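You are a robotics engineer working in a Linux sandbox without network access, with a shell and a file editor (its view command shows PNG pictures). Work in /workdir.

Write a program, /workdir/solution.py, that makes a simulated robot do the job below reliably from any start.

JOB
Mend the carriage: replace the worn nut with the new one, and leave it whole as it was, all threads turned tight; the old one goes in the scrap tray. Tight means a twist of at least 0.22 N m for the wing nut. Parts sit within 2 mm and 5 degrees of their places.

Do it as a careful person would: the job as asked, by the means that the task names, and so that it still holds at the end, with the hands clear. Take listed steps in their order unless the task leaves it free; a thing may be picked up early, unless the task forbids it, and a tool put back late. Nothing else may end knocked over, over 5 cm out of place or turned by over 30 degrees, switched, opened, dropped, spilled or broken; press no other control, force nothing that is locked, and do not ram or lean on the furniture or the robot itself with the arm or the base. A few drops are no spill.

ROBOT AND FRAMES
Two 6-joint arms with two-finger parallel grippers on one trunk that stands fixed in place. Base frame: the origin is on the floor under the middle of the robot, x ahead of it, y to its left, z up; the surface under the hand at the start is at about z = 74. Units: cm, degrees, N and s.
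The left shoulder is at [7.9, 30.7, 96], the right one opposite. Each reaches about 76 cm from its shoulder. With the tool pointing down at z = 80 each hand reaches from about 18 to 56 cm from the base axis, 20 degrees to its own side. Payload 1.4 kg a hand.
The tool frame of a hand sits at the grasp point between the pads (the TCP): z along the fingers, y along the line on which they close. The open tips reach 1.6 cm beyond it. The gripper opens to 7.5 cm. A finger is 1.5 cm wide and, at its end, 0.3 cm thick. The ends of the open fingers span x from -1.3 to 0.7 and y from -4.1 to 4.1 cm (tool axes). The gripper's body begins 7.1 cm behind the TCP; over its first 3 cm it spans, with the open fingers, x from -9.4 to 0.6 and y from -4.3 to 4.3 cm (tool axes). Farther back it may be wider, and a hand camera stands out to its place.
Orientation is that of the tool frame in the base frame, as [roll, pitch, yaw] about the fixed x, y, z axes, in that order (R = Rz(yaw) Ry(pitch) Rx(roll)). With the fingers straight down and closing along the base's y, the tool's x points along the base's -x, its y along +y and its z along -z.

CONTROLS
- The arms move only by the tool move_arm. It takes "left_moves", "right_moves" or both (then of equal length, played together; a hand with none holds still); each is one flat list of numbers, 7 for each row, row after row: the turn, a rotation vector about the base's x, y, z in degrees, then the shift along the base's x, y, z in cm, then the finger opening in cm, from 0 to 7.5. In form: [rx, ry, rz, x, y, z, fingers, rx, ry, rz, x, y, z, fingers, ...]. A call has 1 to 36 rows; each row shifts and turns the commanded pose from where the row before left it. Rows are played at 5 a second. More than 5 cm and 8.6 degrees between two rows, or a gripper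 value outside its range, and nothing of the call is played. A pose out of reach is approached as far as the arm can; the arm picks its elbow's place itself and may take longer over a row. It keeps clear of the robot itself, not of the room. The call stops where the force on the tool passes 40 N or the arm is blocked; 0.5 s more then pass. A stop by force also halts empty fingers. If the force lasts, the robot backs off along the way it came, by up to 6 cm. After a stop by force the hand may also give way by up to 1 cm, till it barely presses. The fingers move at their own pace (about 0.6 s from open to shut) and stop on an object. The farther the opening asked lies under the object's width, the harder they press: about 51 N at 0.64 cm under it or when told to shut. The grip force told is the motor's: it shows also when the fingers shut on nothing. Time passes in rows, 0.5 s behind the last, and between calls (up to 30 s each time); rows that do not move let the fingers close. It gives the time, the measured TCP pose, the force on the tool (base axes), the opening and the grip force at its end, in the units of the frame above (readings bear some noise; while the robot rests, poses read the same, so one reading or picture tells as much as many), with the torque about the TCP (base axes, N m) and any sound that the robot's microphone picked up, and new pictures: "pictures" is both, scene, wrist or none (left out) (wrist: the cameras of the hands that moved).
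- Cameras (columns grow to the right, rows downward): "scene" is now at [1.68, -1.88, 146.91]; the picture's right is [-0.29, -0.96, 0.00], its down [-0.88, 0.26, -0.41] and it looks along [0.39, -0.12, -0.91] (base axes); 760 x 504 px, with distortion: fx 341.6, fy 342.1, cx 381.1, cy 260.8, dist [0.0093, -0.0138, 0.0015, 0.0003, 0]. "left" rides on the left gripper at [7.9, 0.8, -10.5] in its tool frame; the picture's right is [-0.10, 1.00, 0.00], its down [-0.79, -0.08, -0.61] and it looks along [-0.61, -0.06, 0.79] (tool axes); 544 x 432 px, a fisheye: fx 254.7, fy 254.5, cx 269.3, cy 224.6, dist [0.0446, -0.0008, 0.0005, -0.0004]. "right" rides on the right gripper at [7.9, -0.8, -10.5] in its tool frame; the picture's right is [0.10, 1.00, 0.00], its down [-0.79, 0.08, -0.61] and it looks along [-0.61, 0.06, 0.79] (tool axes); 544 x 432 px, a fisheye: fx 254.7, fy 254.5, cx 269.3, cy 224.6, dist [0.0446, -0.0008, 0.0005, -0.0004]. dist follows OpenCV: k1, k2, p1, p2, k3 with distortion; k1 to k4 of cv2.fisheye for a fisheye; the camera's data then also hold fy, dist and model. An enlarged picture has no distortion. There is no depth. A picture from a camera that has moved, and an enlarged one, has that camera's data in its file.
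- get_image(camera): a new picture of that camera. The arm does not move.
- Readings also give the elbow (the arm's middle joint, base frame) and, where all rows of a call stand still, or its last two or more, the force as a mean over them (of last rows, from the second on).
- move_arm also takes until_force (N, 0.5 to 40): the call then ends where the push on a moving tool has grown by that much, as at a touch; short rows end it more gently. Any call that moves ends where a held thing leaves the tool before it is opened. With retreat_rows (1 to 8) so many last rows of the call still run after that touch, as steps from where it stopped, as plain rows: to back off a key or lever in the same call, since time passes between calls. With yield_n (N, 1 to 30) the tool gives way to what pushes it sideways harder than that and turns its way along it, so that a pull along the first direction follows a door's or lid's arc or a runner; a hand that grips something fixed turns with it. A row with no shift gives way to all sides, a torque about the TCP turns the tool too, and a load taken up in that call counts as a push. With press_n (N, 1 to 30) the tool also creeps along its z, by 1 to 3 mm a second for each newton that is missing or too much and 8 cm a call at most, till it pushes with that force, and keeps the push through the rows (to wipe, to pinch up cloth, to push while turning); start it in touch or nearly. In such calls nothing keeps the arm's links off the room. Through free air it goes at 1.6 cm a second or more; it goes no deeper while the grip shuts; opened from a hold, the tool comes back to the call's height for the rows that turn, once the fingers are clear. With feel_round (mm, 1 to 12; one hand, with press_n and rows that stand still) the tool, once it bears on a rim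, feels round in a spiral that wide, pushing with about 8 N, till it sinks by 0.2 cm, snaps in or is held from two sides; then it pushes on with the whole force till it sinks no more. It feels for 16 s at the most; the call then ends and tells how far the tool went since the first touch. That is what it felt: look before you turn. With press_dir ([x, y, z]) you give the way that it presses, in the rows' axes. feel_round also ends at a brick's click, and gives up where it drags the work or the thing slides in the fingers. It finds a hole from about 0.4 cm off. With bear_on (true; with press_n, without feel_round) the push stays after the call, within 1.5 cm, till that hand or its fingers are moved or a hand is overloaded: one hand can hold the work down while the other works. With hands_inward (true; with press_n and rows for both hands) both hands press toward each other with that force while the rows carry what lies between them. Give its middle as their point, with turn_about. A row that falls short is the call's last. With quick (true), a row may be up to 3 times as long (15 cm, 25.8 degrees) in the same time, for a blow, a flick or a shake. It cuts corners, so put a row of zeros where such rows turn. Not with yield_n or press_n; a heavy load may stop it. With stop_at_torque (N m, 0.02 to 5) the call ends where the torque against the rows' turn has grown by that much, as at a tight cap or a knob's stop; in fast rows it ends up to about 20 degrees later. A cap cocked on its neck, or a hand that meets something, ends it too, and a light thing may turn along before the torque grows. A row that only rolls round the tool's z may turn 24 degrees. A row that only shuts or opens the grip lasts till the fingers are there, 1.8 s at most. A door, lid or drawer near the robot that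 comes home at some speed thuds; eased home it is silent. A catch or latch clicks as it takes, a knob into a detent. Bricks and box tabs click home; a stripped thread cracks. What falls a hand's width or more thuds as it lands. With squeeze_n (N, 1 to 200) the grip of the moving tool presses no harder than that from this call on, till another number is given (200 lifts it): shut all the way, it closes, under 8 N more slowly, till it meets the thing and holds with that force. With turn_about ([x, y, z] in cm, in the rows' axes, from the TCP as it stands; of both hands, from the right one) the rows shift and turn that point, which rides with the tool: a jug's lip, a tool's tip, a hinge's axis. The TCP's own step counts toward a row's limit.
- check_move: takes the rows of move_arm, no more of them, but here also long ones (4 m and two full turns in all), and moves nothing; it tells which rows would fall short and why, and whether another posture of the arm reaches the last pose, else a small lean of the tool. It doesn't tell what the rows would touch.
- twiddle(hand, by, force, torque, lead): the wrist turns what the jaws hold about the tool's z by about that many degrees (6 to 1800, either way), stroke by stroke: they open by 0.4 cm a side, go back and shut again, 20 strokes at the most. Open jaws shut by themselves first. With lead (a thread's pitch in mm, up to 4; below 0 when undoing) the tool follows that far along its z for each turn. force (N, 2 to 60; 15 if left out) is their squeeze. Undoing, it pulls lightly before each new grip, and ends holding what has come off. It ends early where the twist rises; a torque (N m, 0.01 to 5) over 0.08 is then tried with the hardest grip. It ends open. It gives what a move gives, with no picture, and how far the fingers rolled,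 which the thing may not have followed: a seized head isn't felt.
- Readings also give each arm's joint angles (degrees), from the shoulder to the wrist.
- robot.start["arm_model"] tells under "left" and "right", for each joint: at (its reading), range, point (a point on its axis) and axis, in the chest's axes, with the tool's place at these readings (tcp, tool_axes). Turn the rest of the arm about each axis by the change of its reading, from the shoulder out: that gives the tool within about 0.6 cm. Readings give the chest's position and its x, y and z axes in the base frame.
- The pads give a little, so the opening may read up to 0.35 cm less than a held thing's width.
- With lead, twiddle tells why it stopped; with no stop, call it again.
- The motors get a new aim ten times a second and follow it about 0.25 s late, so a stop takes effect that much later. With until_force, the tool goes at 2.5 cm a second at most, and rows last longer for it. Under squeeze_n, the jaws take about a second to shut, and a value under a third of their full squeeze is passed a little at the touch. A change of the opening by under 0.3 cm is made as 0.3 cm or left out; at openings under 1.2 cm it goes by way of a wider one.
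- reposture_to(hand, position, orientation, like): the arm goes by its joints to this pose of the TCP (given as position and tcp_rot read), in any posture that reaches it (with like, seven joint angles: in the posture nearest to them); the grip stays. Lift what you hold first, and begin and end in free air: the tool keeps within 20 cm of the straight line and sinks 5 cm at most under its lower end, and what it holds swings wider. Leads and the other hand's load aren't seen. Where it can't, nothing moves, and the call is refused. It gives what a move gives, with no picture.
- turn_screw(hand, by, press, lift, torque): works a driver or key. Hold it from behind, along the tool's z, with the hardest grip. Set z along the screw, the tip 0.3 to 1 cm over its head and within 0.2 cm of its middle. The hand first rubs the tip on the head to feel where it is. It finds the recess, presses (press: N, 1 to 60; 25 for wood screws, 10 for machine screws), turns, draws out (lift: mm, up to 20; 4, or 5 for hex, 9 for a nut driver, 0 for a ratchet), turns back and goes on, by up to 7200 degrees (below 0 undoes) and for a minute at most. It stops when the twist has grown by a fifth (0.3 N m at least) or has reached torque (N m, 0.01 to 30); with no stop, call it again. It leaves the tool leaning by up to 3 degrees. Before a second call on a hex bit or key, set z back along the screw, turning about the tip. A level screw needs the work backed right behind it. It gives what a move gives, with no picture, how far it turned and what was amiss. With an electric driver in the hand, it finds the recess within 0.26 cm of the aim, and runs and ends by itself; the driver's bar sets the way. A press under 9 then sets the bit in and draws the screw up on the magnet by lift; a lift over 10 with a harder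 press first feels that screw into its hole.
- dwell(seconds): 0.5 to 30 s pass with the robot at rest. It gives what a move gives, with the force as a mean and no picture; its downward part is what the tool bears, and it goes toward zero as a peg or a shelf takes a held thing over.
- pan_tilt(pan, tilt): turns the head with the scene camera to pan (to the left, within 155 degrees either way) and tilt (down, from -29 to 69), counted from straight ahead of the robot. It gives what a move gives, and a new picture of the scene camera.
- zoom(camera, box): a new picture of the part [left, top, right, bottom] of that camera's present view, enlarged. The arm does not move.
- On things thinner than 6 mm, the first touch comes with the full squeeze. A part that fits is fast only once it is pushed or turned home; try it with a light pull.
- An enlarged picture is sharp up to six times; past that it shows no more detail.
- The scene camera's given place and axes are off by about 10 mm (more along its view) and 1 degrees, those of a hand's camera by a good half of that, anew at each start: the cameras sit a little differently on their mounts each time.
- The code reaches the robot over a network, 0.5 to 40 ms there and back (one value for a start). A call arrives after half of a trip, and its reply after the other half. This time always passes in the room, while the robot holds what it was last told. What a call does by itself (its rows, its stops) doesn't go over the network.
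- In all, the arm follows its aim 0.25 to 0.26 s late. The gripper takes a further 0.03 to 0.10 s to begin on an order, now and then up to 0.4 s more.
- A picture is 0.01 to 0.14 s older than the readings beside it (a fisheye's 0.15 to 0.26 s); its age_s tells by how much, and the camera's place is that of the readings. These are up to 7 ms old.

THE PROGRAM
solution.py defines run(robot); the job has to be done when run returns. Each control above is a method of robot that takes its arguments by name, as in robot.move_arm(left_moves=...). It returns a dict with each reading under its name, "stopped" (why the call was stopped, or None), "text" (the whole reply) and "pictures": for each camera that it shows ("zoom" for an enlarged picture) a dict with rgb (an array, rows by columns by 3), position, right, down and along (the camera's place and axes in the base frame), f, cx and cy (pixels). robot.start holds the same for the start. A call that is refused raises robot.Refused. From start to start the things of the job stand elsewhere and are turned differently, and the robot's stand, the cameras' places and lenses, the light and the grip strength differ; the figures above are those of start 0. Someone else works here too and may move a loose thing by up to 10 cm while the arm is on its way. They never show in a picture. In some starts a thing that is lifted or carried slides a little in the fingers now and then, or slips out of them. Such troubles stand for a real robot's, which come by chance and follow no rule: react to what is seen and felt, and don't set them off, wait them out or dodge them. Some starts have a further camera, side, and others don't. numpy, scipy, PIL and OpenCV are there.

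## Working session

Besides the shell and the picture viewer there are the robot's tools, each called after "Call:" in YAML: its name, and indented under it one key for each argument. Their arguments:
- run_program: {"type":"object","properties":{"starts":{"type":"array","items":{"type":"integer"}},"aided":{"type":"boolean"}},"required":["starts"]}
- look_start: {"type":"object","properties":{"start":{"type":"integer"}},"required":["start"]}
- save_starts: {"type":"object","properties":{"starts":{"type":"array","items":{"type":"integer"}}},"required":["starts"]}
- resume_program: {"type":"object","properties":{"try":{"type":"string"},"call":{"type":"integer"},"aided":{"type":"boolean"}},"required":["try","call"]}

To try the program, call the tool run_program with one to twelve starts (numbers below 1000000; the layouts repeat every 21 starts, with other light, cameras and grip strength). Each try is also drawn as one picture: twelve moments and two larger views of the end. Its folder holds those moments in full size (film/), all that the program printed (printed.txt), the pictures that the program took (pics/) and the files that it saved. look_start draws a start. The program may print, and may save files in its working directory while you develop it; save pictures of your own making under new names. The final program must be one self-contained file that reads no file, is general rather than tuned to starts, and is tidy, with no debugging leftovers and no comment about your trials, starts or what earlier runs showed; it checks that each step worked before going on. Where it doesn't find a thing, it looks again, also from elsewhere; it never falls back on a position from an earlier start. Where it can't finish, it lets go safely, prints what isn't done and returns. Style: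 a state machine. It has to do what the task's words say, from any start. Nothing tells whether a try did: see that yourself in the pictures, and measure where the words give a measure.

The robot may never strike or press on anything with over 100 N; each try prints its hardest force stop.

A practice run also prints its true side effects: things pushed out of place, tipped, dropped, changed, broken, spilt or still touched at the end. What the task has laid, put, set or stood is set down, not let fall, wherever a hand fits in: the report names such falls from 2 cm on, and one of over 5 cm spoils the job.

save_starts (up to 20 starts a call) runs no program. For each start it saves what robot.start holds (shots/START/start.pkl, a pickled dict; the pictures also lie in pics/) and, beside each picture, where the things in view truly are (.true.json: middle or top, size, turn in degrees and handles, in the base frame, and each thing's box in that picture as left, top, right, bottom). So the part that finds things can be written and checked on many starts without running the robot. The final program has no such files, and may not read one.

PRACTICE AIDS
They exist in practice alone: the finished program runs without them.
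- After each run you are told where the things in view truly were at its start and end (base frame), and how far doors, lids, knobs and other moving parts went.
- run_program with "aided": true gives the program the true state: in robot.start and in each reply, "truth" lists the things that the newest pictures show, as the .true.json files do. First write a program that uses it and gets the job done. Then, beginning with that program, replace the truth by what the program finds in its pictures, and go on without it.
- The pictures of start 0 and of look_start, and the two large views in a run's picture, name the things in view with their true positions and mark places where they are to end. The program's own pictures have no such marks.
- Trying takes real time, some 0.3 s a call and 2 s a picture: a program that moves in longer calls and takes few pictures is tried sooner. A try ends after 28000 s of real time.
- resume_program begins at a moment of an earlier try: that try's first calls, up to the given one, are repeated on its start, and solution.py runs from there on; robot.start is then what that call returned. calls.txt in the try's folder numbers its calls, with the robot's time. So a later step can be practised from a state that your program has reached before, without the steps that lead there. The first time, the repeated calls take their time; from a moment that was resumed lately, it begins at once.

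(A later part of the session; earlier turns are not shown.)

```bash
cd /workdir/dev; cat p4_arm.py p5_bench.py
```

```text
# ---------------------------------------------------------------- one arm

class Setback(Exception):
    """A step did not work as it should."""


class Arm:
    """An arm, its camera, and a Kalman filter for how far the true hand is from the read one.

    The filter's state is: joint offsets, joint play, a twist of the base and a twist of the tool.
    """
    SPREAD = np.r_[1.5, 2, 2.5, 2.5, 2.5, 3, .25, .4, .5, .5, .5, .4, .3, .3, 4, 4, 4, 1, .6, .6, .6, .15, .1, .2]

    def __init__(self, robot, side):
        start = robot.start
        self.robot, self.side = robot, side
        self.sign = 1 if side == 'left' else -1
        self.chain = Chain(start['arm_model'][side], np.array(start['chest position']))
        self.state = np.zeros(24)
        self.cov = np.diag(self.SPREAD ** 2)
        self.q = self.chain.home
        self.read(start)
        self.aim, self.opening = self.reading, min(self.width, 7.5)
        picture = start['pictures'][side]
        self.lens = View(picture)
        axes = rot(rotvec(np.c_[picture['right'], picture['down'], picture['along']]))
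        self.mount = inv(self.reading) @ pose(picture['position'], axes)
        self.mount_doubt = spread(.7, .7, .7, .8, .8, .8)
        self.load, self.resting, self.sightings, self.calibrations = None, False, 0, 0

    def read(self, reply):
        key = self.side + '_'
        roll, pitch, yaw = reply[key + 'tcp_rot']
        self.reading = pose(reply[key + 'position']) @ turn(z=yaw) @ turn(y=pitch) @ turn(x=roll)
        q = self.chain.inverse(self.reading, np.array(reply[key + 'joint angles'])[Chain.MOVING])[0]
        kept = np.exp(-np.abs(q - self.q).max() / 60)
        fade = np.r_[np.ones(6), np.full(6, kept), np.ones(12)]
        self.state = self.state * fade
        self.cov = self.cov * np.outer(fade, fade) + np.diag((1 - fade ** 2) * self.SPREAD ** 2)
        self.q, self.width, self.torque = q, reply[key + 'grip_width'], np.array(reply[key + 'torque'])
        self.hand = self.predict(self.state)
        self.reply = reply  # DEV

    def predict(self, x):
        return twist(x[12:18]) @ self.chain.forward(self.q + x[:6] + x[6:12])[0] @ twist(x[18:])

    @property
    def camera(self):
        return self.hand @ self.mount

    def learn(self, known, match, loose=False):
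        """Take in a sighting of a thing at a known pose; of a loose thing, only its height and tilt count."""
        free = 100. if loose else 0.
        noise = inv(match.information + 1e-3 * np.eye(6)) + spread(.1, .1, .1, .01, .01, .01)
        noise += spread(loose * .5, loose * .5, free, free, free, loose * .08)

        def error(x):
            return untwist(inv(match.M) @ inv(self.predict(x) @ self.mount) @ known)

        x = self.state
        for _ in range(2):
            e = error(x)
            J = np.stack([error(x + 1e-2 * d) - e for d in np.eye(24)], 1) * 1e2
            gain = self.cov @ J.T @ inv(J @ self.cov @ J.T + noise)
            x = self.state - gain @ (e + J @ (self.state - x))
        self.state, self.cov = x, self.cov - gain @ J @ self.cov
        self.hand = self.predict(x)
        self.sightings += not loose

    def joints_for(self, H, near):
        x = self.state
        return self.chain.inverse(inv(twist(x[12:18])) @ H @ inv(twist(x[18:])), near, x[:6] + x[6:12])

    def slack(self, H, near):
        """Joint readings for H, and the degrees that they keep from their limits; negative out of reach."""
        q, miss = self.joints_for(H, near)
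        return q, -miss if miss > .02 else min((q - self.chain.low).min(), (self.chain.high - q).min())

    def send(self, rows, **options):
        moves = [float(v) for row in rows for v in row]
        reply = self.robot.move_arm(**{self.side + '_moves': moves}, pictures='none', **options)
        self.read(reply)
        for row in rows:
            self.aim = pose(self.aim[:3, 3] + row[3:6], rot(row[:3]) @ self.aim[:3, :3])
        self.opening, self.resting = rows[-1][6], False
        if reply['stopped']:
            self.aim = self.reading
            raise Setback(f"the {self.side} arm was stopped: {reply['stopped']}")

    @property
    def lag(self):
        """How far the hand rests over its commanded height."""
        return self.reading[2, 3] - self.aim[2, 3]

    def follow(self, poses, opening=None, step=4.8, swing=8.4, rest=1, lag=0., **options):
        """Move through true poses, aiming lower by the expected lag."""
        opening = self.opening if opening is None else opening
        rows, q, at = [], self.q, self.aim
        for H in poses:
            q = self.joints_for(H, q)[0]
            goal = shift(z=-lag) @ self.chain.forward(q)[0]
            change = np.r_[rotvec(goal @ inv(at)), goal[:3, 3] - at[:3, 3]]
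            count = int(max(norm(change[:3]) / swing, norm(change[3:]) / step)) + 1
            rows += [np.r_[change / count, opening]] * count
            at = goal
        rows += [np.r_[np.zeros(6), opening]] * rest
        for i in range(0, len(rows), 36):
            self.send(rows[i:i + 36], **options)

    def glide(self, goal, step=1.):
        self.follow(between(self.hand, goal, step), step=step + .5, lag=self.lag)

    def nudge(self, *changes):
        """Small turns and shifts from the commanded pose."""
        self.send([np.r_[change, self.opening] for change in changes])

    def grip(self, opening, **options):
        self.send([np.r_[np.zeros(6), opening]], **options)

    def miss(self, H):
        return np.r_[rotvec(H @ inv(self.hand)), H[:3, 3] - self.hand[:3, 3]]

    def settle(self, H, across=.1, up=.12, tries=4):
        """Work the joints' friction out of the hand's pose."""
        for _ in range(tries):
            miss = self.miss(H)
            if norm(miss[3:5]) < across and abs(miss[5]) < up and norm(miss[:3]) < 8 * across:
                return
            self.nudge(np.clip(miss * [.6, .6, .6, .7, .7, 1], -1, 1))

    def zoom(self, points, margin=15):
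        """An enlarged picture of the given true points."""
        uv = self.lens.project(carry(inv(self.camera), points))
        low, high = np.clip([uv.min(0) - margin, uv.max(0) + margin], 0, self.lens.size)
        half = np.clip((high - low).max() / 2, 50, 170)
        middle = np.clip((low + high) / 2, half, self.lens.size - half)
        box = [int(v) for v in np.r_[middle - half, middle + half]]
        return View(self.robot.zoom(camera=self.side, box=box)['pictures']['zoom'])

    def look(self):
        return View(self.robot.get_image(camera=self.side)['pictures'][self.side])

    def calibrate(self):
        """Find where the camera truly sits from its picture of the fingers."""
        edges = finger_edges(self.width)
        view, guess = self.zoom(carry(self.hand, edges[:, :3]), 35), inv(self.mount)
        for start in scan(view, [guess], lattice(.15, 1.5, 1.5, 2.4), lambda eye: edges, 4):
            match = fit(view, guess, lambda eye: edges, self.mount_doubt, (8, 5, 3, 3), start=start)
            if match.share > .7:
                self.mount, self.mount_doubt = inv(match.M), inv(inv(self.mount_doubt) + match.information)
                self.calibrations += 1


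# ---------------------------------------------------------------- the things on the table

TABLE = 74.
TRUNK = 18.         # the robot's own body reaches this far forward
CELL = .25
GRID = np.stack(np.meshgrid(np.arange(TRUNK, 80, CELL), np.arange(-62, 56, CELL), indexing='ij'), -1)
UPRIGHT = spread(1.5, 1.5, 5, .5, .5, .5)
ANYHOW = spread(6, 6, 6, .5, .5, .5)
ON_STUD = spread(1.5, 1.5, 10, .02, .02, .3)


def on_grid(layer, points):
    index = np.round((points[..., :2] - GRID[0, 0]) / CELL).astype(int)
    return layer[tuple(np.moveaxis(np.clip(index, 0, np.array(layer.shape) - 1), -1, 0))]


def chart(view, camera, height):
    """Blueness and lightness of a level plane as the picture shows it, the table's being 1."""
    X = carry(inv(camera), np.dstack([GRID, np.full(GRID.shape[:2], TABLE + height)]))
    red, green, blue = np.moveaxis(view.colours(view.project(X)), -1, 0)
    seen = view.shows(X) & (red + green + blue > 30) & (norm(X, axis=-1) < 3 * (camera[2, 3] - TABLE))
    blueness = (blue - red) / (blue + red + 1)
    table = seen & (blueness > .12)
    if not table.any():
        raise Setback('the table is not in view')
    return [np.where(seen, layer / np.median(layer[table]), np.nan) for layer in (blueness, green)]


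def patches(mask, low, high):
    """Connected parts of a chart's mask whose area lies between low and high."""
    count, labels, stats, _ = cv2.connectedComponentsWithStats(mask.astype(np.uint8))
    return [labels == i for i in range(1, count) if low < stats[i, cv2.CC_STAT_AREA] * CELL ** 2 < high]


class Thing:
    """A thing rests at a pose, rides in a hand at an offset, or is lost."""

    def __init__(self, name, shape):
        self.name, self.shape = name, shape
        self.rest, self.holder, self.offset, self.lost = None, None, None, True

    @property
    def pose(self):
        return self.holder.hand @ self.offset if self.holder else self.rest

    def lay(self, M):
        if self.holder:
            self.holder.load = None
        self.rest, self.holder, self.lost = M, None, False

    def ride(self, arm):
        self.offset, self.holder, arm.load = inv(arm.hand) @ self.pose, arm, self

    def corners(self, margin=0.):
        a, b, height = self.shape.size
        return np.array(list(product((-a - margin, a + margin), (-b - margin, 0, b + margin), (0, height))))

    def grasp(self, M, yaw, lean):
        """The tool's pose for a grip on this thing standing at M."""
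        height = self.shape.grip_height + .5 * np.sin(np.radians(lean))
        return tool_at(carry(M, (0, 0, height)), yaw, lean) @ shift(-.1, 0, -1.6)

    @property
    def opening(self):
        return self.shape.grip_width + 1.6


class Bench:
    """What the hands' cameras have shown of the table and the things on it."""

    def __init__(self):
        self.carriage, self.tray = Thing('carriage', WHOLE_CARRIAGE), Thing('scrap tray', TRAY)
        self.plate = Thing('keeper plate', PLATE)
        self.worn, self.new = Thing('worn nut', WORN_NUT), Thing('new nut', NEW_NUT)
        self.wings = [Thing('wing nut', WING_NUT) for _ in STUDS]
        self.things = [self.carriage, self.tray, self.plate, self.worn, self.new, *self.wings]
        self.free = np.zeros(GRID.shape[:2], bool)
        self.white = self.free.copy()
        self.leaflet = np.zeros(self.free.shape)

    def seat(self, thing):
        """Where a part belongs on the carriage."""
        if thing in self.wings:
            return self.carriage.pose @ shift(0, STUDS[self.wings.index(thing)], WING_SEAT)
        return self.carriage.pose @ shift(z=PLATE_SEAT if thing is self.plate else NUT_SEAT)

    def height(self, thing):
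        return thing.pose[2, 3] - self.seat(thing)[2, 3]

    def is_over_seat(self, thing, within=1.):
        return not thing.lost and norm((thing.pose - self.seat(thing))[:2, 3]) < within

    def is_seated(self, thing):
        if not self.is_over_seat(thing, .2):
            return False
        turned = wrap(heading(thing.pose) - heading(self.seat(thing)), 180)
        return self.height(thing) < .25 and tilt(thing.pose) < 3 and abs(turned) < 4

    def others(self, thing):
        return [other for other in self.things if other is not thing and not other.lost]

    def heights(self, points, margin, but=None):
        """How high the things reach under these points."""
        top = np.where(points[..., 0] < TRUNK, 25, on_grid(self.leaflet, points)) + TABLE
        for thing in self.others(but):
            if not thing.holder:
                X = carry(inv(flat(thing.pose, 0)), points)
                for S in thing.shape.solids:
                    inside = (X @ S[:-2, :3].T + S[:-2, 3]).max(-1) < margin
                    top = np.maximum(top, inside * (thing.pose[2, 3] - S[-2, 3]))
        return top

    def map(self, arm, view):
        """Note the bare table, and the leaflet as a slope that rises from its front edge."""
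        blueness, lightness = chart(view, arm.camera, 0)
        self.free |= blueness > .75
        self.white |= (np.abs(blueness) < .5) & (lightness > 1.4) & (GRID[..., 0] > 30)
        outline = np.zeros(self.free.shape, np.uint8)
        for patch in patches(self.white & ~self.free, 25, np.inf):
            cv2.fillConvexPoly(outline, cv2.convexHull(cv2.findNonZero(patch.astype(np.uint8))), 1)
        outline = cv2.dilate(outline & ~self.free, cv2.getStructuringElement(cv2.MORPH_ELLIPSE, (15, 15)))
        self.leaflet = outline * np.minimum(2 + 2.75 * CELL * np.cumsum(outline, axis=0), 27)

    def sight(self, arm, thing, guesses, offsets, doubt, view=None):
        """Fit the thing's edges near one of the guessed poses, moved by one of the offsets."""
        step = max(np.diff(np.unique(offsets)).max(initial=0), .05)
        if view is None:
            reach = np.abs(offsets).max()
            view = arm.zoom(np.vstack([carry(M, thing.corners(reach)) for M in guesses]), 10)
        to_camera = inv(arm.camera)
        blockers = placed(hand_solids(arm.width), inv(arm.mount))
        for other in self.others(thing):
            blockers += placed(other.shape.solids, to_camera @ other.pose)
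        gap = float(np.clip(.7 * step * view.f[0] / norm((to_camera @ guesses[0])[:3, 3]), 2, 8))
        starts = scan(view, [to_camera @ M for M in guesses], offsets @ to_camera[:3, :3].T,
                      thing.shape.edges, gap, blockers, keep=2)
        reaches = (round(3 * gap) + 2, round(1.5 * gap) + 2, 4, 3, 3)
        matches = [fit(view, M, thing.shape.edges, doubt, reaches, blockers) for M in starts]
        best = max(matches, key=lambda match: match.count * match.share, default=None)
        dsight(self, arm, thing, guesses, offsets, doubt, view, best)  # DEV
        return best if best and best.share > .66 and best.count >= 30 else None

    def see_carriage(self, arm, view=None):
        """Correct the arm's filter by the carriage, if enough of it is in view."""
        C = self.carriage.pose
        X = carry(inv(arm.camera) @ C, self.carriage.corners())
        shown = arm.lens.shows(X).sum()
        if shown < 4 or norm(X, axis=1).min() > 40:
            return False
        match = self.sight(arm, self.carriage, [C], lattice(.2, .8, .8), UPRIGHT, view)
        if shown >= 8 and not (match and match.share > .8):
            guesses = [C @ shift(z=z) @ turn(z=angle) for z in (0, -1, 1) for angle in (0, -4, 4)]
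            match = self.sight(arm, self.carriage, guesses, lattice(.4, 3.2, 3.2), spread(3, 3, 5, 1, 1, 1))
            match = match if match and match.count > 80 else None
        elif match and norm((arm.camera @ match.M - C)[:3, 3]) > 1.5:
            match = None
        if match:
            arm.learn(C, match)
        return bool(match)

    def cover(self, covered):
        """Count the plate's outline among the carriage's edges while it lies on its seat."""
        self.carriage.shape = BARE_CARRIAGE
        if covered:
            plate = flat(inv(self.carriage.pose) @ self.plate.pose, PLATE_SEAT)
            self.carriage.shape = replace(BARE_CARRIAGE, edges=partial(whole_carriage_edges, plate=plate))

    def accept_standing(self, arm, thing, match, z):
        """Take a match for the thing standing upright at height z, if it is one."""
        if not match or tilt(arm.camera @ match.M) > 6 or abs((arm.camera @ match.M)[2, 3] - z) > 1.2:
            return False
        arm.learn(flat(arm.camera @ match.M, z), match, loose=True)
        thing.lay(flat(arm.camera @ match.M, z))
        return True

    def see_standing(self, arm, thing, turns=(-8, 0, 8), reach=1.):
        guesses = [thing.pose @ turn(z=angle) for angle in turns]
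        match = self.sight(arm, thing, guesses, lattice(.1, reach, reach), UPRIGHT)
        return self.accept_standing(arm, thing, match, thing.pose[2, 3])

    def see_near_seat(self, arm, thing, rise):
        """Measure a part that lies on the carriage, up to rise over its seat."""
        low = flat(thing.pose, self.seat(thing)[2, 3] + rise / 2)
        match = self.sight(arm, thing, [low @ turn(z=angle) for angle in (-5, 0, 5)],
                           lattice(.1, .3, .3, rise / 2), UPRIGHT)
        if match:
            thing.lay(arm.camera @ match.M)
        return bool(match)

    def see_on_stud(self, arm, wing):
        """Measure a wing nut's angle and height on its stud."""
        seat = self.seat(wing)
        view = arm.zoom(carry(seat, lattice(4, 4, 4)), 25)
        self.see_carriage(arm, view)
        guesses = [seat @ shift(z=.4) @ turn(z=angle) for angle in range(0, 180, 6)]
        match = self.sight(arm, wing, guesses, lattice(.08, 0, 0, .56), ON_STUD, view)
        if match:
            wing.lay(arm.camera @ match.M)
        return bool(match)

    def see_held(self, arm):
        """Measure how the load sits in the fingers."""
        thing = arm.load
        grip = arm.hand @ shift(z=1.2)
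        guesses = [grip @ turn(y=angle) @ inv(grip) @ thing.pose for angle in range(-12, 13, 4)]
        offsets = lattice(.1, .7, 0, .7) @ arm.hand[:3, :3].T
        match = self.sight(arm, thing, guesses, offsets, ANYHOW)
        if match:
            thing.offset = arm.mount @ match.M
        return bool(match)

    def candidates(self, arm, thing, view):
        """Places of the patches of colour that may be this thing."""
        shape = thing.shape
        mask = chart(view, arm.camera, WING_SEAT if thing is self.carriage else shape.size[2] / 2)[0] < shape.tint
        places = [np.r_[GRID[patch].mean(0), TABLE] for patch in patches(mask, shape.area / 4, shape.area * 2.5)]
        if thing is not self.carriage:
            places = [p for p in places if self.heights(p, .3, thing) < TABLE + 1]
        last = arm.hand if thing.pose is None else thing.pose
        return sorted(places, key=lambda p: norm(p - last[:3, 3]))[:4]

    def spot(self, arm, thing, view):
        """Search a wide picture for a loose thing on the table."""
        step, reach = (.4, 3.2) if thing.shape.area > 50 else (.15, 1.5)
        for place in self.candidates(arm, thing, view):
            guesses = [pose(place) @ turn(z=angle) for angle in range(0, 180, 10)]
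            match = self.sight(arm, thing, guesses, lattice(step, reach, reach), UPRIGHT)
            if self.accept_standing(arm, thing, match, TABLE):
                return True
        return False

    def spot_carriage(self, arm, view):
        """Search a wide picture for the carriage while the camera's pose is still rough."""
        eye = arm.camera[:3, 3]
        for place in self.candidates(arm, self.carriage, view):
            guesses = [pose(eye + scale * (place - eye)) @ turn(z=angle)
                       for scale in (1, .9, 1.1) for angle in range(-90, 90, 6)]
            match = self.sight(arm, self.carriage, guesses, lattice(.6, 4.2, 4.2), spread(4, 4, 5, 3, 3, 3))
            if match and match.count > 80 and tilt(arm.camera @ match.M) < 12:
                if self.carriage.lost:
                    self.carriage.lay(flat(arm.camera @ match.M, TABLE))
                    for part in (self.plate, self.worn, *self.wings):
                        part.lay(self.seat(part))
                flip = round(heading(inv(self.carriage.pose) @ arm.camera @ match.M) / 180) * 180
                arm.learn(self.carriage.pose @ turn(z=flip), match)
                return True
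        return False
```

```bash
cd /workdir/dev; cat p6_job.py
```

```text
# ---------------------------------------------------------------- choosing and making moves

YAWS = np.arange(-135, 136, 7.5)
LEANS = (12, 18, 24, 30, 36, 42, 48)
HOVER = 3.5
NO_WAY = 100.
FULL_SQUEEZE = 200
LOOKOUTS = [  # x, y (to the arm's own side), z, yaw, lean, opening
    (37, 12, 96, -10, 18, 7.5), (36, 28, 96, -10, 22, 2.5), (31, 24, 95, -20, 0, 5), (35, 0, 95, -30, 10, 6.5),
    (42, 20, 94, 20, 25, 3.5), (34, 38, 94, 15, 10, 7), (44, 6, 94, -40, 25, 4.5), (27, 10, 94, -50, 0, 3)]


@dataclass
class Plan:
    cost: float
    arm: Arm
    lean: float
    yaw: float      # of the tool as it takes the thing
    goal: np.ndarray


class Handler:
    """Finds, picks, carries and puts things with either arm."""

    def __init__(self, robot):
        self.arms = [Arm(robot, side) for side in ('left', 'right')]
        self.bench = Bench()

    def travel(self, arm, goal, opening=None):
        """Go to a pose low over the things, with the other arm out of the way."""
        for other in self.arms:
            if other is not arm:
                self.withdraw(other)
        self.skim(arm, goal, opening)

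    def withdraw(self, arm):
        if not arm.resting:
            self.skim(arm, tool_at((30, arm.sign * 40, TABLE + 22)))
            arm.resting = True

    def skim(self, arm, goal, opening=None):
        points = hand_points(max(arm.width, opening or 0))
        room, step = 3., 3.5
        if arm.load:
            points = np.r_[points, carry(arm.load.offset, lattice(2, *arm.load.shape.size[:2]))]
            room, step = 1.4, 2.
        routes, length = [], norm(arm.miss(goal)[3:5]) + 1
        for detour in (0, 5, 10) if length > 20 else (0,):
            path = np.array([arm.hand] + between(arm.hand, goal, step * length / (length + detour)))
            path[:, 0, 3] -= detour * np.sin(np.linspace(0, np.pi, len(path)))
            X = np.array([carry(H, points) for H in path])
            lift = np.maximum((self.bench.heights(X, 2.) + room - X[..., 2]).max(1), 0)
            path[:, 2, 3] = np.maximum(path[:, 2, 3], maximum_filter1d((path[:, 2, 3] + lift) * (lift > 0), 3))
            routes.append((lift.max() + 2 * lift.mean() + .2 * detour, detour, path))
        path = min(routes)[2]
        arm.follow([path[0], *path, path[-1], goal], opening, step=step + .5)

    def costs(self, arm, thing, M, lean, hover=HOVER):
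        """How awkward a grip on the thing at M is, for each of the tool's yaws."""
        costs = np.full(len(YAWS), NO_WAY)
        offset = M[:2, 3] - arm.chain.points[0, :2]
        if norm(offset) > 75:
            return costs
        ahead = np.degrees(np.arctan2(offset[1], offset[0]))
        poses = [thing.grasp(M, yaw, lean) for yaw in YAWS]
        X = np.array([carry(H, hand_points(thing.opening)) for H in poses])
        room = X[..., 2] - self.bench.heights(X, .8, thing)
        room = np.minimum(room[:, :4].min(1) + 2.5, room[:, 4:].min(1))
        first = np.argmin(np.abs(YAWS - ahead))
        for indices in (range(first, len(YAWS)), range(first, -1, -1)):
            q = arm.chain.home
            for i in indices:
                q, slack = arm.slack(poses[i], q)
                if slack > 2:
                    slack = min(slack, arm.slack(shift(z=hover) @ poses[i], q)[1] + 1.5)
                if slack < -8:
                    break
                if slack > 2 and room[i] > 1.2:
                    costs[i] = lean / 12 + abs(YAWS[i] - ahead) / 120 + 4 / slack + max(0, 2.4 - room[i])
        return costs

    def best_put(self, costs, M, yaw, goal, any_heading):
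        """Cost and pose for putting down at goal what stands at M and is gripped at this yaw."""
        needed = wrap(heading(goal) - heading(M), 180)
        turns = YAWS - yaw if any_heading else needed + np.array([-180, 0, 180])
        total = np.interp(yaw + turns, YAWS, costs, NO_WAY, NO_WAY) + np.abs(turns) / 180
        return total.min(), pose(goal[:3, 3]) @ turn(z=heading(M) + turns[total.argmin()])

    def plan(self, thing, goal, any_heading):
        """The best way for one arm to take a thing to goal, or None."""
        M, plans = thing.pose, []
        yaws = YAWS
        if thing.shape.grip_yaw is not None:
            yaws = wrap(heading(M) + thing.shape.grip_yaw, 180) + np.array([-180, 0, 180])
        for lean, arm in product(LEANS, self.arms):
            if plans and min(plan.cost for plan in plans) < lean / 6 + .5:
                break
            takes = np.interp(yaws, YAWS, self.costs(arm, thing, M, lean), NO_WAY, NO_WAY)
            if takes.min() < 10:
                puts = self.costs(arm, thing, goal, lean)
                for yaw, take in zip(yaws, takes):
                    put, end = self.best_put(puts, M, yaw, goal, any_heading)
                    if max(take, put) < 10:
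                        plans.append(Plan(take + put, arm, lean, yaw, end))
        return min(plans, key=lambda plan: plan.cost, default=None)

    def spots(self, thing, near):
        """Bare places on the table, with room for the fingers, nearest first."""
        bench = self.bench
        a, b = thing.shape.size[:2] if thing is bench.plate else (2.5, 2.5)
        R = flat(bench.carriage.pose, 0)[:3, :3]
        places = lattice(1.5, 12, 33) + (38, 0, TABLE)
        places = places[on_grid(bench.free, places[:, None] + lattice(1, a + 1, b + 1) @ R.T).all(1)]
        around = lattice(1.5, a + 2.5, b + 1.5) @ R.T
        places = places[(bench.heights(places[:, None] + around, 1.2, thing) < TABLE + .1).all(1)]
        spots = []
        for place in sorted(places, key=lambda p: norm(p[:2] - near[:2])):
            if len(spots) < 10 and all(norm(place - spot[:3, 3]) > 4 for spot in spots):
                spots.append(pose(place, R))
        return spots

    def look_out(self, arm, x, y, z, yaw, lean, opening):
        self.travel(arm, tool_at((x, arm.sign * y, z), arm.sign * yaw, lean), opening)
        return arm.look()

    def find(self, thing):
        """Look for a lost thing: first round its last place, then all over the table."""
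        views = [(arm, lookout) for lookout in LOOKOUTS[:1] for arm in self.arms]
        views += [(arm, lookout) for arm in self.arms for lookout in LOOKOUTS[1:]]
        if thing.pose is not None:
            x, y = thing.pose[:2, 3]
            arm = self.arms[int(y < 0)]
            x, y = np.clip(x, 32, 52), arm.sign * y
            views = [(arm, (x - 2, y + dy, TABLE + 18, yaw, x - 28, 7.5)) for dy, yaw in ((0, 0), (5, -35), (-5, 25))] + views
        for arm, lookout in views:
            view = self.look_out(arm, *lookout)
            self.bench.see_carriage(arm)
            if self.bench.spot(arm, thing, view):
                return
        raise Setback(f'the {thing.name} was not found')

    def close_on(self, arm, width, squeeze=FULL_SQUEEZE):
        """Shut the fingers; True if they stop on something this wide."""
        arm.grip(0, squeeze_n=squeeze)
        if arm.width > width + .25:
            arm.grip(0)
        return abs(arm.width - width + .1) < .35

    def check_load(self, arm):
        thing = arm.load
        if arm.width < thing.shape.grip_width - .8:
            thing.lay(thing.pose)
            thing.lost = True
            raise Setback(f'the {thing.name} slipped out of the fingers')

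    def pick(self, thing, plan):
        arm, bench = plan.arm, self.bench
        start = thing.pose

        def grasp():
            turned = 0 if thing.shape.grip_yaw is None else heading(inv(start) @ thing.pose)
            return thing.grasp(thing.pose, plan.yaw + turned, plan.lean)

        def look():
            bench.see_carriage(arm)
            on_carriage = bench.is_over_seat(thing)
            if not (bench.see_near_seat(arm, thing, 1.) if on_carriage else bench.see_standing(arm, thing)):
                thing.lost = not on_carriage
                raise Setback(f'the {thing.name} is not where it was')

        self.travel(arm, shift(z=HOVER) @ grasp(), thing.opening)
        look()
        arm.glide(shift(z=.4) @ grasp())
        look()
        for higher in (0, .15, .3):
            arm.settle(shift(z=higher) @ grasp(), tries=6)
            if self.close_on(arm, thing.shape.grip_width):
                thing.ride(arm)
                return self.lift_clear(arm)
            arm.grip(thing.opening)
            look()
        raise Setback(f'the grip on the {thing.name} missed')

    def lift_clear(self, arm):
        """Raise the load straight off whatever passes through it."""
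        thing, bench = arm.load, self.bench
        clear = thing.pose[2, 3] + .6
        if bench.is_over_seat(thing):
            clear = bench.seat(thing)[2, 3] + self.entry(thing) + .4
        for _ in range(4):
            if thing.pose[2, 3] < clear:
                arm.nudge(*[(0, 0, 0, 0, 0, .4)] * int((clear - thing.pose[2, 3]) / .4 + 2))
        self.check_load(arm)
        if not bench.see_held(arm) or thing.pose[2, 3] < clear - .4:
            raise Setback(f'the {thing.name} did not come up with the hand')

    def entry(self, thing):
        """The height over its seat at which a part first meets the carriage."""
        if thing in self.bench.wings:
            return STUD_TOP - WING_SEAT
        return NUT_SEAT + NEW_NUT.size[2] - PLATE_SEAT if thing is self.bench.plate else PLATE_SEAT - NUT_SEAT

    def bring(self, arm, goal, over):
        self.travel(arm, shift(z=over) @ goal @ inv(arm.load.offset))
        self.check_load(arm)
        self.bench.see_carriage(arm)

    def release(self, arm, M):
        thing = arm.load
        arm.grip(thing.opening)
        thing.lay(M)
        self.rise(arm)
        self.bench.see_carriage(arm)

    def rise(self, arm):
        arm.nudge(*[(0, 0, 0, 0, 0, HOVER / 4)] * 4, np.zeros(6))

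    def set_down(self, arm, goal):
        """Stand the load on a level surface."""
        thing = arm.load
        self.bench.see_held(arm)
        H = goal @ inv(thing.offset)
        arm.glide(shift(z=.3) @ H, .6)
        self.sink(arm, shift(z=-.3) @ H, arm.lag + .45)
        self.bench.see_held(arm)
        if thing.pose[2, 3] > goal[2, 3] + .6:
            raise Setback(f'the {thing.name} met something on its way down')
        self.release(arm, flat(thing.pose, goal[2, 3]))
        if not self.bench.see_standing(arm, thing):
            thing.lost = True

    def sink(self, arm, H, most_lag):
        """Lower the hand to H in small steps, unless it is held up by more than most_lag."""
        for _ in range(40):
            miss = arm.miss(H)
            if miss[5] > -.05 or arm.lag > most_lag:
                break
            lead = (arm.aim - arm.reading)[:2, 3]
            across = np.clip(lead + np.clip(.5 * miss[3:5], -.15, .15), -.3, .3) - lead
            arm.nudge(np.r_[np.clip(.4 * miss[:3], -.2, .2), across, -np.clip(-miss[5], .15, .3)])

    def wiggle(self, arm, radius):
        angle = np.linspace(0, 4 * np.pi, 17)
        size = radius * np.minimum(1, 2 * np.sin(angle / 4))
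        path = np.c_[np.zeros((17, 2)), 5 * np.sin(angle * 1.5), np.cos(angle), np.sin(angle), np.zeros(17)]
        arm.nudge(*np.diff(path * size[:, None], axis=0))

    def insert(self, arm, goal):
        """Lower the load onto its seat, feeling for the way in where it sticks."""
        thing, bench = arm.load, self.bench
        entry, home = self.entry(thing), THREAD if thing in bench.wings else 0

        def hand_for(height):
            self.check_load(arm)
            bench.see_carriage(arm)
            if not bench.see_held(arm):
                raise Setback(f'the {thing.name} is not seen in the fingers')
            return shift(z=height) @ goal @ inv(thing.offset)

        self.bring(arm, goal, entry + 1.5)
        for _ in range(3):
            arm.glide(hand_for(entry + .45), .6)
            most_lag = arm.lag + .45
            arm.settle(hand_for(entry + .35), .05, .25, 6)
            H = hand_for(home - .15)
            for radius in (.15, .2, .3, .4, 0):
                self.sink(arm, H, most_lag)
                H = hand_for(home - .15)
                dinsert(bench, arm, thing, goal)  # DEV
                if bench.height(thing) < home + .2:
                    return self.release(arm, flat(thing.pose, goal[2, 3] + home))
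                if radius:
                    arm.nudge(np.clip(.7 * arm.miss(H), -.3, .3) * [1, 1, 1, 1, 1, 0])
                    self.wiggle(arm, radius)
            self.lift_clear(arm)
            arm.nudge(*[(0, 0, 0, 0, 0, .4)] * 2)
        raise Setback(f'the {thing.name} does not go in')

    def set_aside(self, arm):
        """Stand the load on the nearest bare place."""
        thing = arm.load
        lean = np.degrees(np.arccos(-(inv(thing.offset))[2, 2]))
        for spot in self.spots(thing, thing.pose[:3, 3]):
            cost, goal = self.best_put(self.costs(arm, thing, spot, lean), thing.pose, yaw_of(arm.hand), spot,
                                       thing is not self.bench.plate)
            if cost < 10:
                self.bring(arm, goal, 1.4)
                return self.set_down(arm, goal)
        raise Setback(f'there is no room for the {thing.name}')

    def park(self, thing, near):
        """Move a thing to a bare place near this point."""
        for spot in self.spots(thing, near):
            plan = self.plan(thing, spot, thing is not self.bench.plate)
            if plan:
                self.pick(thing, plan)
                self.bring(plan.arm, plan.goal, 1.4)
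                return self.set_down(plan.arm, plan.goal)
        raise Setback(f'the {thing.name} cannot be reached')

    def fetch(self, thing, goal, any_heading):
        """Pick a thing up so that it can be put at goal, by way of the table's middle if need be."""
        for _ in range(2):
            if thing.lost:
                self.find(thing)
            plan = self.plan(thing, goal, any_heading)
            dplan(thing, plan)  # DEV
            if plan and plan.lean <= 36:
                self.pick(thing, plan)
                return plan
            self.park(thing, np.array([40., 0]))
        raise Setback(f'the {thing.name} cannot be brought to its place')
```

```bash
cd /workdir/dev; cat p7_states.py dbg.py tail.py build.py x2.py lib.py; cat d.sh t1.py t3.py t4.py
```

```text
# ---------------------------------------------------------------- turning a wing nut

HUB_WIDTH = 1.7
STROKE_SQUEEZE = 30
TIGHT = .38         # N m; the margin over the job's 0.22 covers the friction in the reading


class Turner:
    """Turns a wing nut on its stud, stroke by stroke, within the yaws that an arm can reach."""

    def __init__(self, handler, wing):
        self.handler, self.bench, self.wing = handler, handler.bench, wing
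        options = []
        for arm, lean in product(handler.arms, (18, 24, 30)):
            costs = handler.costs(arm, wing, self.bench.seat(wing), lean, hover=1.8)
            for (i, low), (j, high) in product(enumerate(YAWS), repeat=2):
                if 90 < high - low <= 180 and costs[i:j + 1].max() < 10:
                    score = (high - low) / 30 + 2 * (high - low == 180) - costs[i:j + 1].mean()
                    options.append((score, arm, lean, low, high))
        if not options:
            raise Setback('a wing nut is out of reach')
        _, self.arm, self.lean, self.low, self.high = max(options, key=lambda option: option[0])
        self.yaw, self.lag, self.by_tips = (self.low + self.high) / 2, 0., True
        dwindow(self)  # DEV

    @property
    def height(self):
        return self.bench.height(self.wing)

    def poses(self, end, step):
        """Tool poses round the stud, up to this yaw."""
        M = shift(z=self.height) @ self.bench.seat(self.wing)
        yaws = np.linspace(self.yaw, end, int(abs(end - self.yaw) / step) + 2)[1:]
        self.yaw = end
        return [self.wing.grasp(M, yaw, self.lean) for yaw in yaws]

    def look(self):
        if not self.bench.see_on_stud(self.arm, self.wing):
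            raise Setback('a wing nut is not seen on its stud')

    def approach(self):
        """Bring the open fingers down round the wing nut."""
        self.handler.travel(self.arm, shift(z=HOVER) @ self.poses(self.yaw, 1)[0], self.wing.opening)
        self.bench.see_carriage(self.arm)
        self.look()
        self.arm.glide(self.poses(self.yaw, 1)[0])
        self.lag = self.arm.lag

    def grip(self, way, squeeze):
        """Swing the open fingers back as far as they can take the wing tips or, in a narrow window, the hub."""
        arm, wing = self.arm, self.wing
        period = 180 if self.high - self.low >= 180 else 90
        start = self.low if way > 0 else self.high
        for _ in range(3):
            yaw = start + way * ((way * (heading(wing.pose) - start) + 4) % period - 4)
            if abs(yaw - self.yaw) > 6:
                arm.follow(self.poses(yaw, 14), swing=17, quick=True, lag=self.lag - .1)
            self.look()
            if abs(wrap(heading(wing.pose) - self.yaw, 90)) < 6:
                break
        arm.settle(self.poses(self.yaw + wrap(heading(wing.pose) - self.yaw, 90), 90)[0], .15, .2, 3)
        self.lag, self.by_tips = arm.lag, abs(wrap(heading(wing.pose) - self.yaw, 180)) < 45
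        if not self.handler.close_on(arm, wing.shape.grip_width if self.by_tips else HUB_WIDTH, squeeze):
            raise Setback('the grip on a wing nut missed')
        dstroke(self)  # DEV

    def turn_to(self, yaw, press=0.):
        self.wing.lay(shift(z=(yaw - self.yaw) * PITCH / 360) @ spin(self.wing.pose, yaw - self.yaw))
        self.arm.follow(self.poses(yaw, 7.6), rest=0, lag=self.lag + press)

    def undo(self):
        """Turn the wing nut off its stud; it ends in the hand."""
        arm, wing = self.arm, self.wing
        self.approach()
        for _ in range(45):
            self.grip(1, FULL_SQUEEZE if self.height < .1 else STROKE_SQUEEZE)
            if self.by_tips and self.height > THREAD - .06:
                offset = inv(arm.hand) @ wing.pose
                self.turn_to(min(self.high, self.yaw + 120), .2)
                resting = wing.pose
                wing.lay(arm.hand @ offset)
                wing.ride(arm)
                arm.nudge(*[(0, 0, 0, 0, 0, .3)] * 5)
                self.bench.see_carriage(arm)
                if self.bench.see_held(arm) and self.height > THREAD + .25:
                    arm.grip(0, squeeze_n=FULL_SQUEEZE)
                    return self.handler.lift_clear(arm)
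                wing.lay(resting)
                arm.nudge(*[(0, 0, 0, 0, 0, -.3)] * 5)
            else:
                self.turn_to(self.high)
            arm.grip(wing.opening)
        raise Setback('a wing nut does not come off')

    def is_tight(self):
        """Turn on in small steps until the twist rises."""
        twists = [self.arm.torque[2]]
        while self.yaw > self.low and twists[-1] < TIGHT:
            self.turn_to(max(self.low, self.yaw - (4 if twists[-1] > .12 else 7)))
            twists.append(self.arm.torque[2])
        dtwists(self, twists)  # DEV
        return twists[-1] >= TIGHT

    def do_up(self):
        """Run the wing nut down its stud and tighten it."""
        arm, wing = self.arm, self.wing
        self.approach()
        for _ in range(60):
            self.grip(-1, FULL_SQUEEZE if self.height < .2 else STROKE_SQUEEZE)
            free = (self.height - .03) / PITCH * 360
            if free > 10:
                self.turn_to(max(self.low, self.yaw - free), .35 if self.height > THREAD - .15 else 0)
            tight = self.yaw > self.low and self.is_tight()
            arm.grip(wing.opening)
            if tight:
                self.look()
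                return self.handler.rise(arm)
        raise Setback('a wing nut does not come tight')


# ---------------------------------------------------------------- the job

class Job(Handler):
    """Each state does one step, checks it and names the next one."""

    def __init__(self, robot):
        super().__init__(robot)
        self.tight = [False, False]

    def survey(self):
        bench = self.bench
        for arm in self.arms:
            for count, lookout in enumerate(LOOKOUTS):
                if count >= 3 and arm.calibrations >= 2 and arm.sightings >= 2:
                    break
                view = self.look_out(arm, *lookout)
                arm.calibrate()
                if arm.sightings and bench.see_carriage(arm) or bench.spot_carriage(arm, view):
                    bench.map(arm, view)
                    for thing in (bench.new, bench.tray):
                        if thing.lost:
                            bench.spot(arm, thing, view)
            if not (arm.calibrations and arm.sightings):
                raise Setback('the carriage was not found')
        for thing in (bench.new, bench.tray):
            if thing.lost:
                self.find(thing)
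        return 'take_off_wing_nuts'

    def take_off_wing_nuts(self):
        for wing in self.bench.wings:
            if self.bench.is_over_seat(wing):
                turner = Turner(self, wing)
                turner.undo()
                self.set_aside(turner.arm)
        return 'take_off_plate'

    def take_off_plate(self):
        bench = self.bench
        bench.cover(False)
        if bench.is_over_seat(bench.plate):
            self.park(bench.plate, bench.plate.pose[:3, 3])
        return 'scrap_worn_nut'

    def scrap_worn_nut(self):
        bench = self.bench
        if bench.tray.lost:
            self.find(bench.tray)
        before = bench.tray.pose
        plan = self.fetch(bench.worn, before @ shift(z=TRAY_FLOOR), True)
        self.bring(plan.arm, plan.goal, 4)
        if not bench.see_standing(plan.arm, bench.tray):
            bench.tray.lost = True
            raise Setback('the scrap tray is not where it was')
        self.set_down(plan.arm, bench.tray.pose @ inv(before) @ plan.goal)
        return 'seat_new_nut'

    def put_on_seat(self, thing):
        bench = self.bench
        if not bench.is_seated(thing):
            plan = self.fetch(thing, bench.seat(thing), False)
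            self.insert(plan.arm, plan.goal)
            if not (bench.see_near_seat(plan.arm, thing, 1.) and bench.is_seated(thing)):
                raise Setback(f'the {thing.name} does not sit in its place')

    def seat_new_nut(self):
        self.put_on_seat(self.bench.new)
        return 'put_on_plate'

    def put_on_plate(self):
        self.put_on_seat(self.bench.plate)
        self.bench.cover(True)
        return 'put_on_wing_nuts'

    def put_on_wing_nuts(self):
        bench = self.bench
        for i, wing in enumerate(bench.wings):
            if not bench.is_over_seat(wing):
                plan = self.fetch(wing, shift(z=THREAD) @ bench.seat(wing), True)
                self.insert(plan.arm, shift(z=-THREAD) @ plan.goal)
            if not self.tight[i]:
                dstate(self, 'put_on_wing_nuts')  # DEV
                Turner(self, wing).do_up()
                self.tight[i] = True
        return 'clear_hands'

    def clear_hands(self):
        for arm in self.arms:
            self.withdraw(arm)
        return 'done'

    def recover(self):
        """Empty the hands after a setback, and lift them clear."""
        for arm in self.arms:
            if arm.resting:
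                continue
            thing = arm.load
            if thing and arm.width > thing.shape.grip_width - .8 and self.bench.see_held(arm):
                self.lift_clear(arm)
                self.set_aside(arm)
                continue
            if thing:
                thing.lay(thing.pose)
                thing.lost = True
            arm.grip(min(arm.width + 1.6, 7.5) if arm.opening == 0 else arm.opening)
            self.rise(arm)
            self.bench.see_carriage(arm)
            if thing and norm((thing.pose - self.bench.seat(thing))[:2, 3]) < 1.5:
                thing.lay(flat(thing.pose, 0) @ shift(z=self.bench.seat(thing)[2, 3]))
                thing.lost = not self.bench.see_near_seat(arm, thing, 1.)


MOST_SETBACKS = 12


def run(robot):
    job, state, setbacks, shaken = Job(robot), 'survey', 0, False
    job, state = dresume(job, state)  # DEV
    while state != 'done' and setbacks < MOST_SETBACKS:
        try:
            if shaken:
                job.recover()
                shaken = False
            dstate(job, state)  # DEV
            state = getattr(job, state)()
        except (Setback, robot.Refused) as trouble:
            print(f'{state}: {trouble}')
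            setbacks, shaken = setbacks + 1, True
            dsetback(job, setbacks)  # DEV
    dextra(job)  # DEV


import pickle, time, os, traceback
from PIL import Image
np.set_printoptions(precision=2, suppress=True, linewidth=190)
SIGHTS=[];RESUME=None;DR=[None]
class Rec:
    def __init__(s,robot):
        s.r=robot;s.start=robot.start;s.Refused=robot.Refused;s.log=[];s.n=0;s.last=robot.start;s.truth={};s.npic=0;s.base=0
        s.keep('start',{},robot.start)
    def keep(s,name,kw,r):
        c=dict(r);c['pictures']={k:{a:b for a,b in p.items() if a!='rgb'} for k,p in (r.get('pictures') or {}).items()}
        s.log.append((name,kw,c));s.t=r.get('time_s',getattr(s,'__dict__').get('t',0))
        if r.get('truth'): s.truth=r['truth']
        for l in r['text'].split('\n'):
            if name=='move_arm' and not l.startswith(('left','right','chest','head','time','truth')): print('   #',s.n,l[:200])
    def __getattr__(s,name):
        def call(**kw):
            r=getattr(s.r,name)(**kw);s.n+=1;s.keep(name,kw,r);return r
        return call
    def save(s):
        pickle.dump(s.log,open('log.pkl','wb'));pickle.dump(SIGHTS,open('sights.pkl','wb'))
def dtruth(name,near=None):
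    T=[t for t in DR[0].truth if t['name']==name and 'centre' in t] if DR[0] else []
    if near is not None: T=sorted(T,key=lambda t:norm(np.array(t['centre'][:2])-near[:2,3]))[:1]
    return [(t['centre'],t['yaw'],t['tilt']) for t in T]
def dp(M): return f"{M[:3,3]} h{heading(M):.1f} t{tilt(M):.1f}"
def dsight(bench,arm,thing,guesses,offsets,doubt,view,best):
    if not DR[0]: return
    n=DR[0].n
    SIGHTS.append(dict(n=n,side=arm.side,thing=bench.things.index(thing),guesses=guesses,offsets=offsets,doubt=doubt,hand=arm.hand,mount=arm.mount,width=arm.width,
        poses=[None if t.lost else t.pose for t in bench.things],bare=cshape(bench),M=best and best.M,count=best and best.count,share=best and best.share,held=thing.holder is not None))
    if not best: log(f'  [{n}] {thing.name}: nothing');return
    W=arm.camera@best.M;C=bench.carriage.pose
    if thing is bench.carriage and C is not None:
        d=untwist(inv(C)@W)
        if best.share<.85 or norm(d[3:])>.25 or best.count<45: log(f'  [{n}] {arm.side[0]} carriage {best.count} {best.share:.2f} off {d}')
    else: log(f"  [{n}] {arm.side[0]} {thing.name} {best.count} {best.share:.2f} {dp(W if C is None else inv(C)@W)}",f"held, slid {untwist(inv(thing.pose)@W)}" if thing.holder else '',dtruth(thing.name,W))
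def cshape(b):
    sh=b.carriage.shape
    return True if sh is BARE_CARRIAGE else False if sh is WHOLE_CARRIAGE else sh.edges.keywords['plate']
def setshape(b,c): b.carriage.shape=BARE_CARRIAGE if c is True else WHOLE_CARRIAGE if c is False else replace(BARE_CARRIAGE,edges=partial(whole_carriage_edges,plate=c))
def dplan(thing,plan): log('PLAN',thing.name,plan and (round(float(plan.cost),2),plan.arm.side,plan.lean,round(plan.yaw),dp(plan.goal)))
def dwindow(w): log('WINDOW',w.arm.side,w.lean,w.low,w.high)
def dstroke(t): log(f"    grip yaw {t.yaw:.0f} {'tips' if t.by_tips else 'hub'} w {t.arm.width} h {t.height:.3f} lag {t.lag:.2f} t {DR[0].t}")
def dtwists(t,tw): print('    twists',round(t.yaw),t.arm.width,' '.join(f'{x*100:.0f}' for x in tw))
def dinsert(bench,arm,thing,goal): print(f'  [{DR[0].n}] INSERT',thing.name,untwist(inv(goal)@thing.pose),'lag',(arm.reading-arm.aim)[:3,3],'F',arm.reply[arm.side+'_wrist_force'],dtruth(thing.name,thing.pose))
MAXSET=[12]
def dsetback(job,n):
    log(traceback.format_exc());print('  at call',DR[0].n,'t',DR[0].t)
    if n>=MAXSET[0]: raise SystemError('stop')
def log(*a):
    with open('detail.txt','a') as f: _print(*a,file=f)
_print=print
def print(*a): log(*a);_print(*a)
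def dstate(job,state):
    r=DR[0];print('STATE',state,'call',r.n+getattr(r,'base',0),'t',r.t,'cpu',round(time.process_time()))
    b=job.bench
    D=dict(state=state,arms=[{k:v for k,v in a.__dict__.items() if k not in('robot','chain','lens','load','reply')} for a in job.arms],things=[(t.rest,t.lost) for t in b.things],
        job={k:v for k,v in job.__dict__.items() if k not in('arms','bench')},maps=(b.free,b.white,b.leaflet),bare=cshape(b),start=r.start)
    pickle.dump(D,open(f'state_{r.n+getattr(r,"base",0)}.pkl','wb'))
def dresume(job,state):
    if not RESUME: return job,state
    D=DR[0].D
    for a,d in zip(job.arms,D['arms']): a.__dict__.update(d)
    b=job.bench;job.__dict__.update(D['job'])
    for t,(rest,lost) in zip(b.things,D['things']): t.rest,t.lost=rest,lost
    b.free,b.white,b.leaflet=D['maps']
    setshape(b,D['bare'])
    return job,D['state']
def dextra(job): pass


_run=run
def run(robot):
    r=DR[0]=Rec(robot)
    if RESUME:
        r.D=pickle.load(open(f'/workdir/runs/{RESUME[0]}/state_{RESUME[1]}.pkl','rb'));r.start=r.D['start'];r.base=RESUME[1]
    try: _run(r)
    except Exception: print(traceback.format_exc()[-900:])
    finally: r.save()
import sys,re
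parts=''.join(open(f'/workdir/dev/{p}.py').read() for p in('p1_geom','p2_vision','p3_models','p4_arm','p5_bench','p6_job','p7_states'))
if sys.argv[1:2]==['final']:
    out=''.join(l for l in parts.splitlines(True) if '# DEV' not in l)
else:
    out=parts+open('/workdir/dev/dbg.py').read()
    for a in sys.argv[1:]:
        if a.endswith('.py'): out+=open('/workdir/dev/'+a).read()
        else: r,n=a.split(':');out+=f'RESUME=({r!r},{n})\n'
    out+=open('/workdir/dev/tail.py').read()
open('/workdir/solution.py','w').write(out);compile(out,'solution.py','exec')
MAXSET[0]=3
import json,os,glob
for _f in ('p1_geom','p2_vision','p3_models','p4_arm','p5_bench','p6_job','p7_states','dbg'):
    exec(open(os.path.dirname(os.path.abspath(__file__))+'/'+_f+'.py').read())
def load(f):
    d=json.load(open(f.replace('.png','.json')));d['rgb']=np.array(Image.open(f).convert('RGB'))
    v=View(d);v.T=pose(d['position'],rot(rotvec(np.c_[d['right'],d['down'],d['along']])));return v
def plane(v,M,A,u,w,eu,ew,k=100,grid=.5):
    us=np.arange(eu[0],eu[1],1/k);ws=np.arange(ew[1],ew[0],-1/k)
    X=np.array(A)+us[None,:,None]*np.array(u)+ws[:,None,None]*np.array(w)
    im=np.clip(v.colours(v.project(carry(M,X))),0,255).astype(np.uint8)
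    if grid:
        for i,x in enumerate(us):
            if abs(wrap(x,grid))<.5/k: im[::4,i]=(0,255,0) if abs(x)>1e-3 else (255,255,0)
        for i,x in enumerate(ws):
            if abs(wrap(x,grid))<.5/k: im[i,::4]=(0,255,0) if abs(x)>1e-3 else (255,255,0)
    return im
def overlay(m,k=1):
    v,P,good=m.debug;im=cv2.resize(v.rgb.astype(np.uint8),None,fx=k,fy=k,interpolation=cv2.INTER_CUBIC)
    for u,g in zip(v.project(carry(m.M,P)),good): cv2.circle(im,tuple(((u+.5)*k-.5).round().astype(int)),1,(0,255,0) if g else (255,0,255),-1)
    return im
def sheet(ims,cols,name='/workdir/pics/m.png'):
    h=max(i.shape[0] for i in ims);w=max(i.shape[1] for i in ims);W=np.zeros((h*((len(ims)+cols-1)//cols),w*cols,3),np.uint8)
    for k,i in enumerate(ims): W[k//cols*h:k//cols*h+i.shape[0],k%cols*w:k%cols*w+i.shape[1]]=i
    Image.fromarray(W).save(name)
def getlog(run):
    d=glob.glob('/workdir/runs/'+run)[0]
    log=pickle.load(open(d+'/log.pkl','rb'))
    fs=sorted(f for f in glob.glob(d+'/pics/*.png') if not os.path.basename(f).startswith('000'))
    for k,p in log[0][2]['pictures'].items():
        f=f'{d}/pics/000_{k}.png'
        if os.path.exists(f): p['file']=f
    need=sum(len(r['pictures']) for n,kw,r in log[1:]);fs=fs[len(fs)-need:]
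    for n,kw,r in log[1:]:
        for k,p in sorted(r['pictures'].items()):
            f=fs.pop(0);assert f.endswith(k+'.png'),(f,k);p['file']=f
    return log
def pic(p): return dict(p,rgb=np.array(Image.open(p['file']).convert('RGB')))
class Fake:
    def __init__(s,log): s.start=dict(log[0][2],pictures={k:pic(p) for k,p in log[0][2]['pictures'].items()})
#!/bin/bash
# d.sh RUN from to : detail lines between two patterns
sed -n "/$2/,/$3/p" /workdir/runs/$1/detail.txt | grep -v "^  File\|^    [a-fh-su-z~]\|^     \|^Trace\|^$\|^<run\|^    turner\|^    thing" | cut -c1-200
exec(open('lib.py').read())
import sys
log=getlog(sys.argv[1]);ns=[int(a) for a in sys.argv[2:]]
ims=[]
for n in ns:
    p=list(log[n][2]['pictures'].values())[0];im=pic(p)['rgb'].copy();cv2.putText(im,str(n),(5,20),0,.7,(255,255,0),2);ims.append(im)
sheet(ims,3)
import pickle,sys,numpy as np
np.set_printoptions(precision=2,suppress=True,linewidth=200)
log=pickle.load(open(f'/workdir/runs/{sys.argv[1]}/log.pkl','rb'))
a,b=(int(sys.argv[2]),int(sys.argv[3])) if len(sys.argv)>2 else (1,len(log))
for i,(n,kw,r) in list(enumerate(log))[a:b]:
    s='right' if 'right_moves' in kw else 'left'
    if n=='move_arm':
        M=np.reshape(kw[s+'_moves'],(-1,7))
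        print(i,r['time_s'],s[0],len(M),M[:,:6].sum(0),M[-1,6],'->',r[s+'_position'],r[s+'_tcp_rot'],'w',r[s+'_grip_width'],r[s+'_gripper_force'],'F',r[s+'_wrist_force'],'T',r[s+'_torque'][2],r['stopped'] or '',[l for l in r['text'].split('\n') if 'ound' in l or 'eard' in l])
    else: print(i,n)
# t4.py RUN:n[:k] ...  redo sightings offline with the current code and show overlays
exec(open('lib.py').read())
import sys
LOGS={}
def rebuild(run,n,k=-1):
    if run not in LOGS: LOGS[run]=(getlog(run),pickle.load(open(f'/workdir/runs/{run}/sights.pkl','rb')))
    log,S=LOGS[run];s=[s for s in S if s['n']==n][k]
    a=Arm(Fake(log),s['side']);a.hand,a.mount,a.width=s['hand'],s['mount'],s['width']
    b=Bench();setshape(b,s['bare'])
    for t,p in zip(b.things,s['poses']):
        if p is not None: t.lay(p)
    t=b.things[s['thing']]
    if s['held']: t.holder,t.offset,a.load=a,inv(a.hand)@t.rest,t
    v=View(pic(log[n][2]['pictures']['zoom']));a.zoom=lambda *x:v
    return b,a,t,s,v,log
LAST=[None]
def dsight(bench,arm,thing,guesses,offsets,doubt,view,best): LAST[0]=best
def label(im,text): cv2.putText(im,text,(5,20),0,.6,(255,255,0),2);return im
if __name__=='__main__':
    ims=[]
    for arg in sys.argv[1:]:
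        run,*n=arg.split(':');b,a,t,s,v,log=rebuild(run,*map(int,n))
        b.sight(a,t,s['guesses'],s['offsets'],s['doubt'],v);m=LAST[0]
        ims.append(label(overlay(m) if hasattr(m,'debug') else v.rgb.astype(np.uint8),f'{arg} {m and m.count} {m and m.share:.2f}'))
    sheet(ims,3)
```

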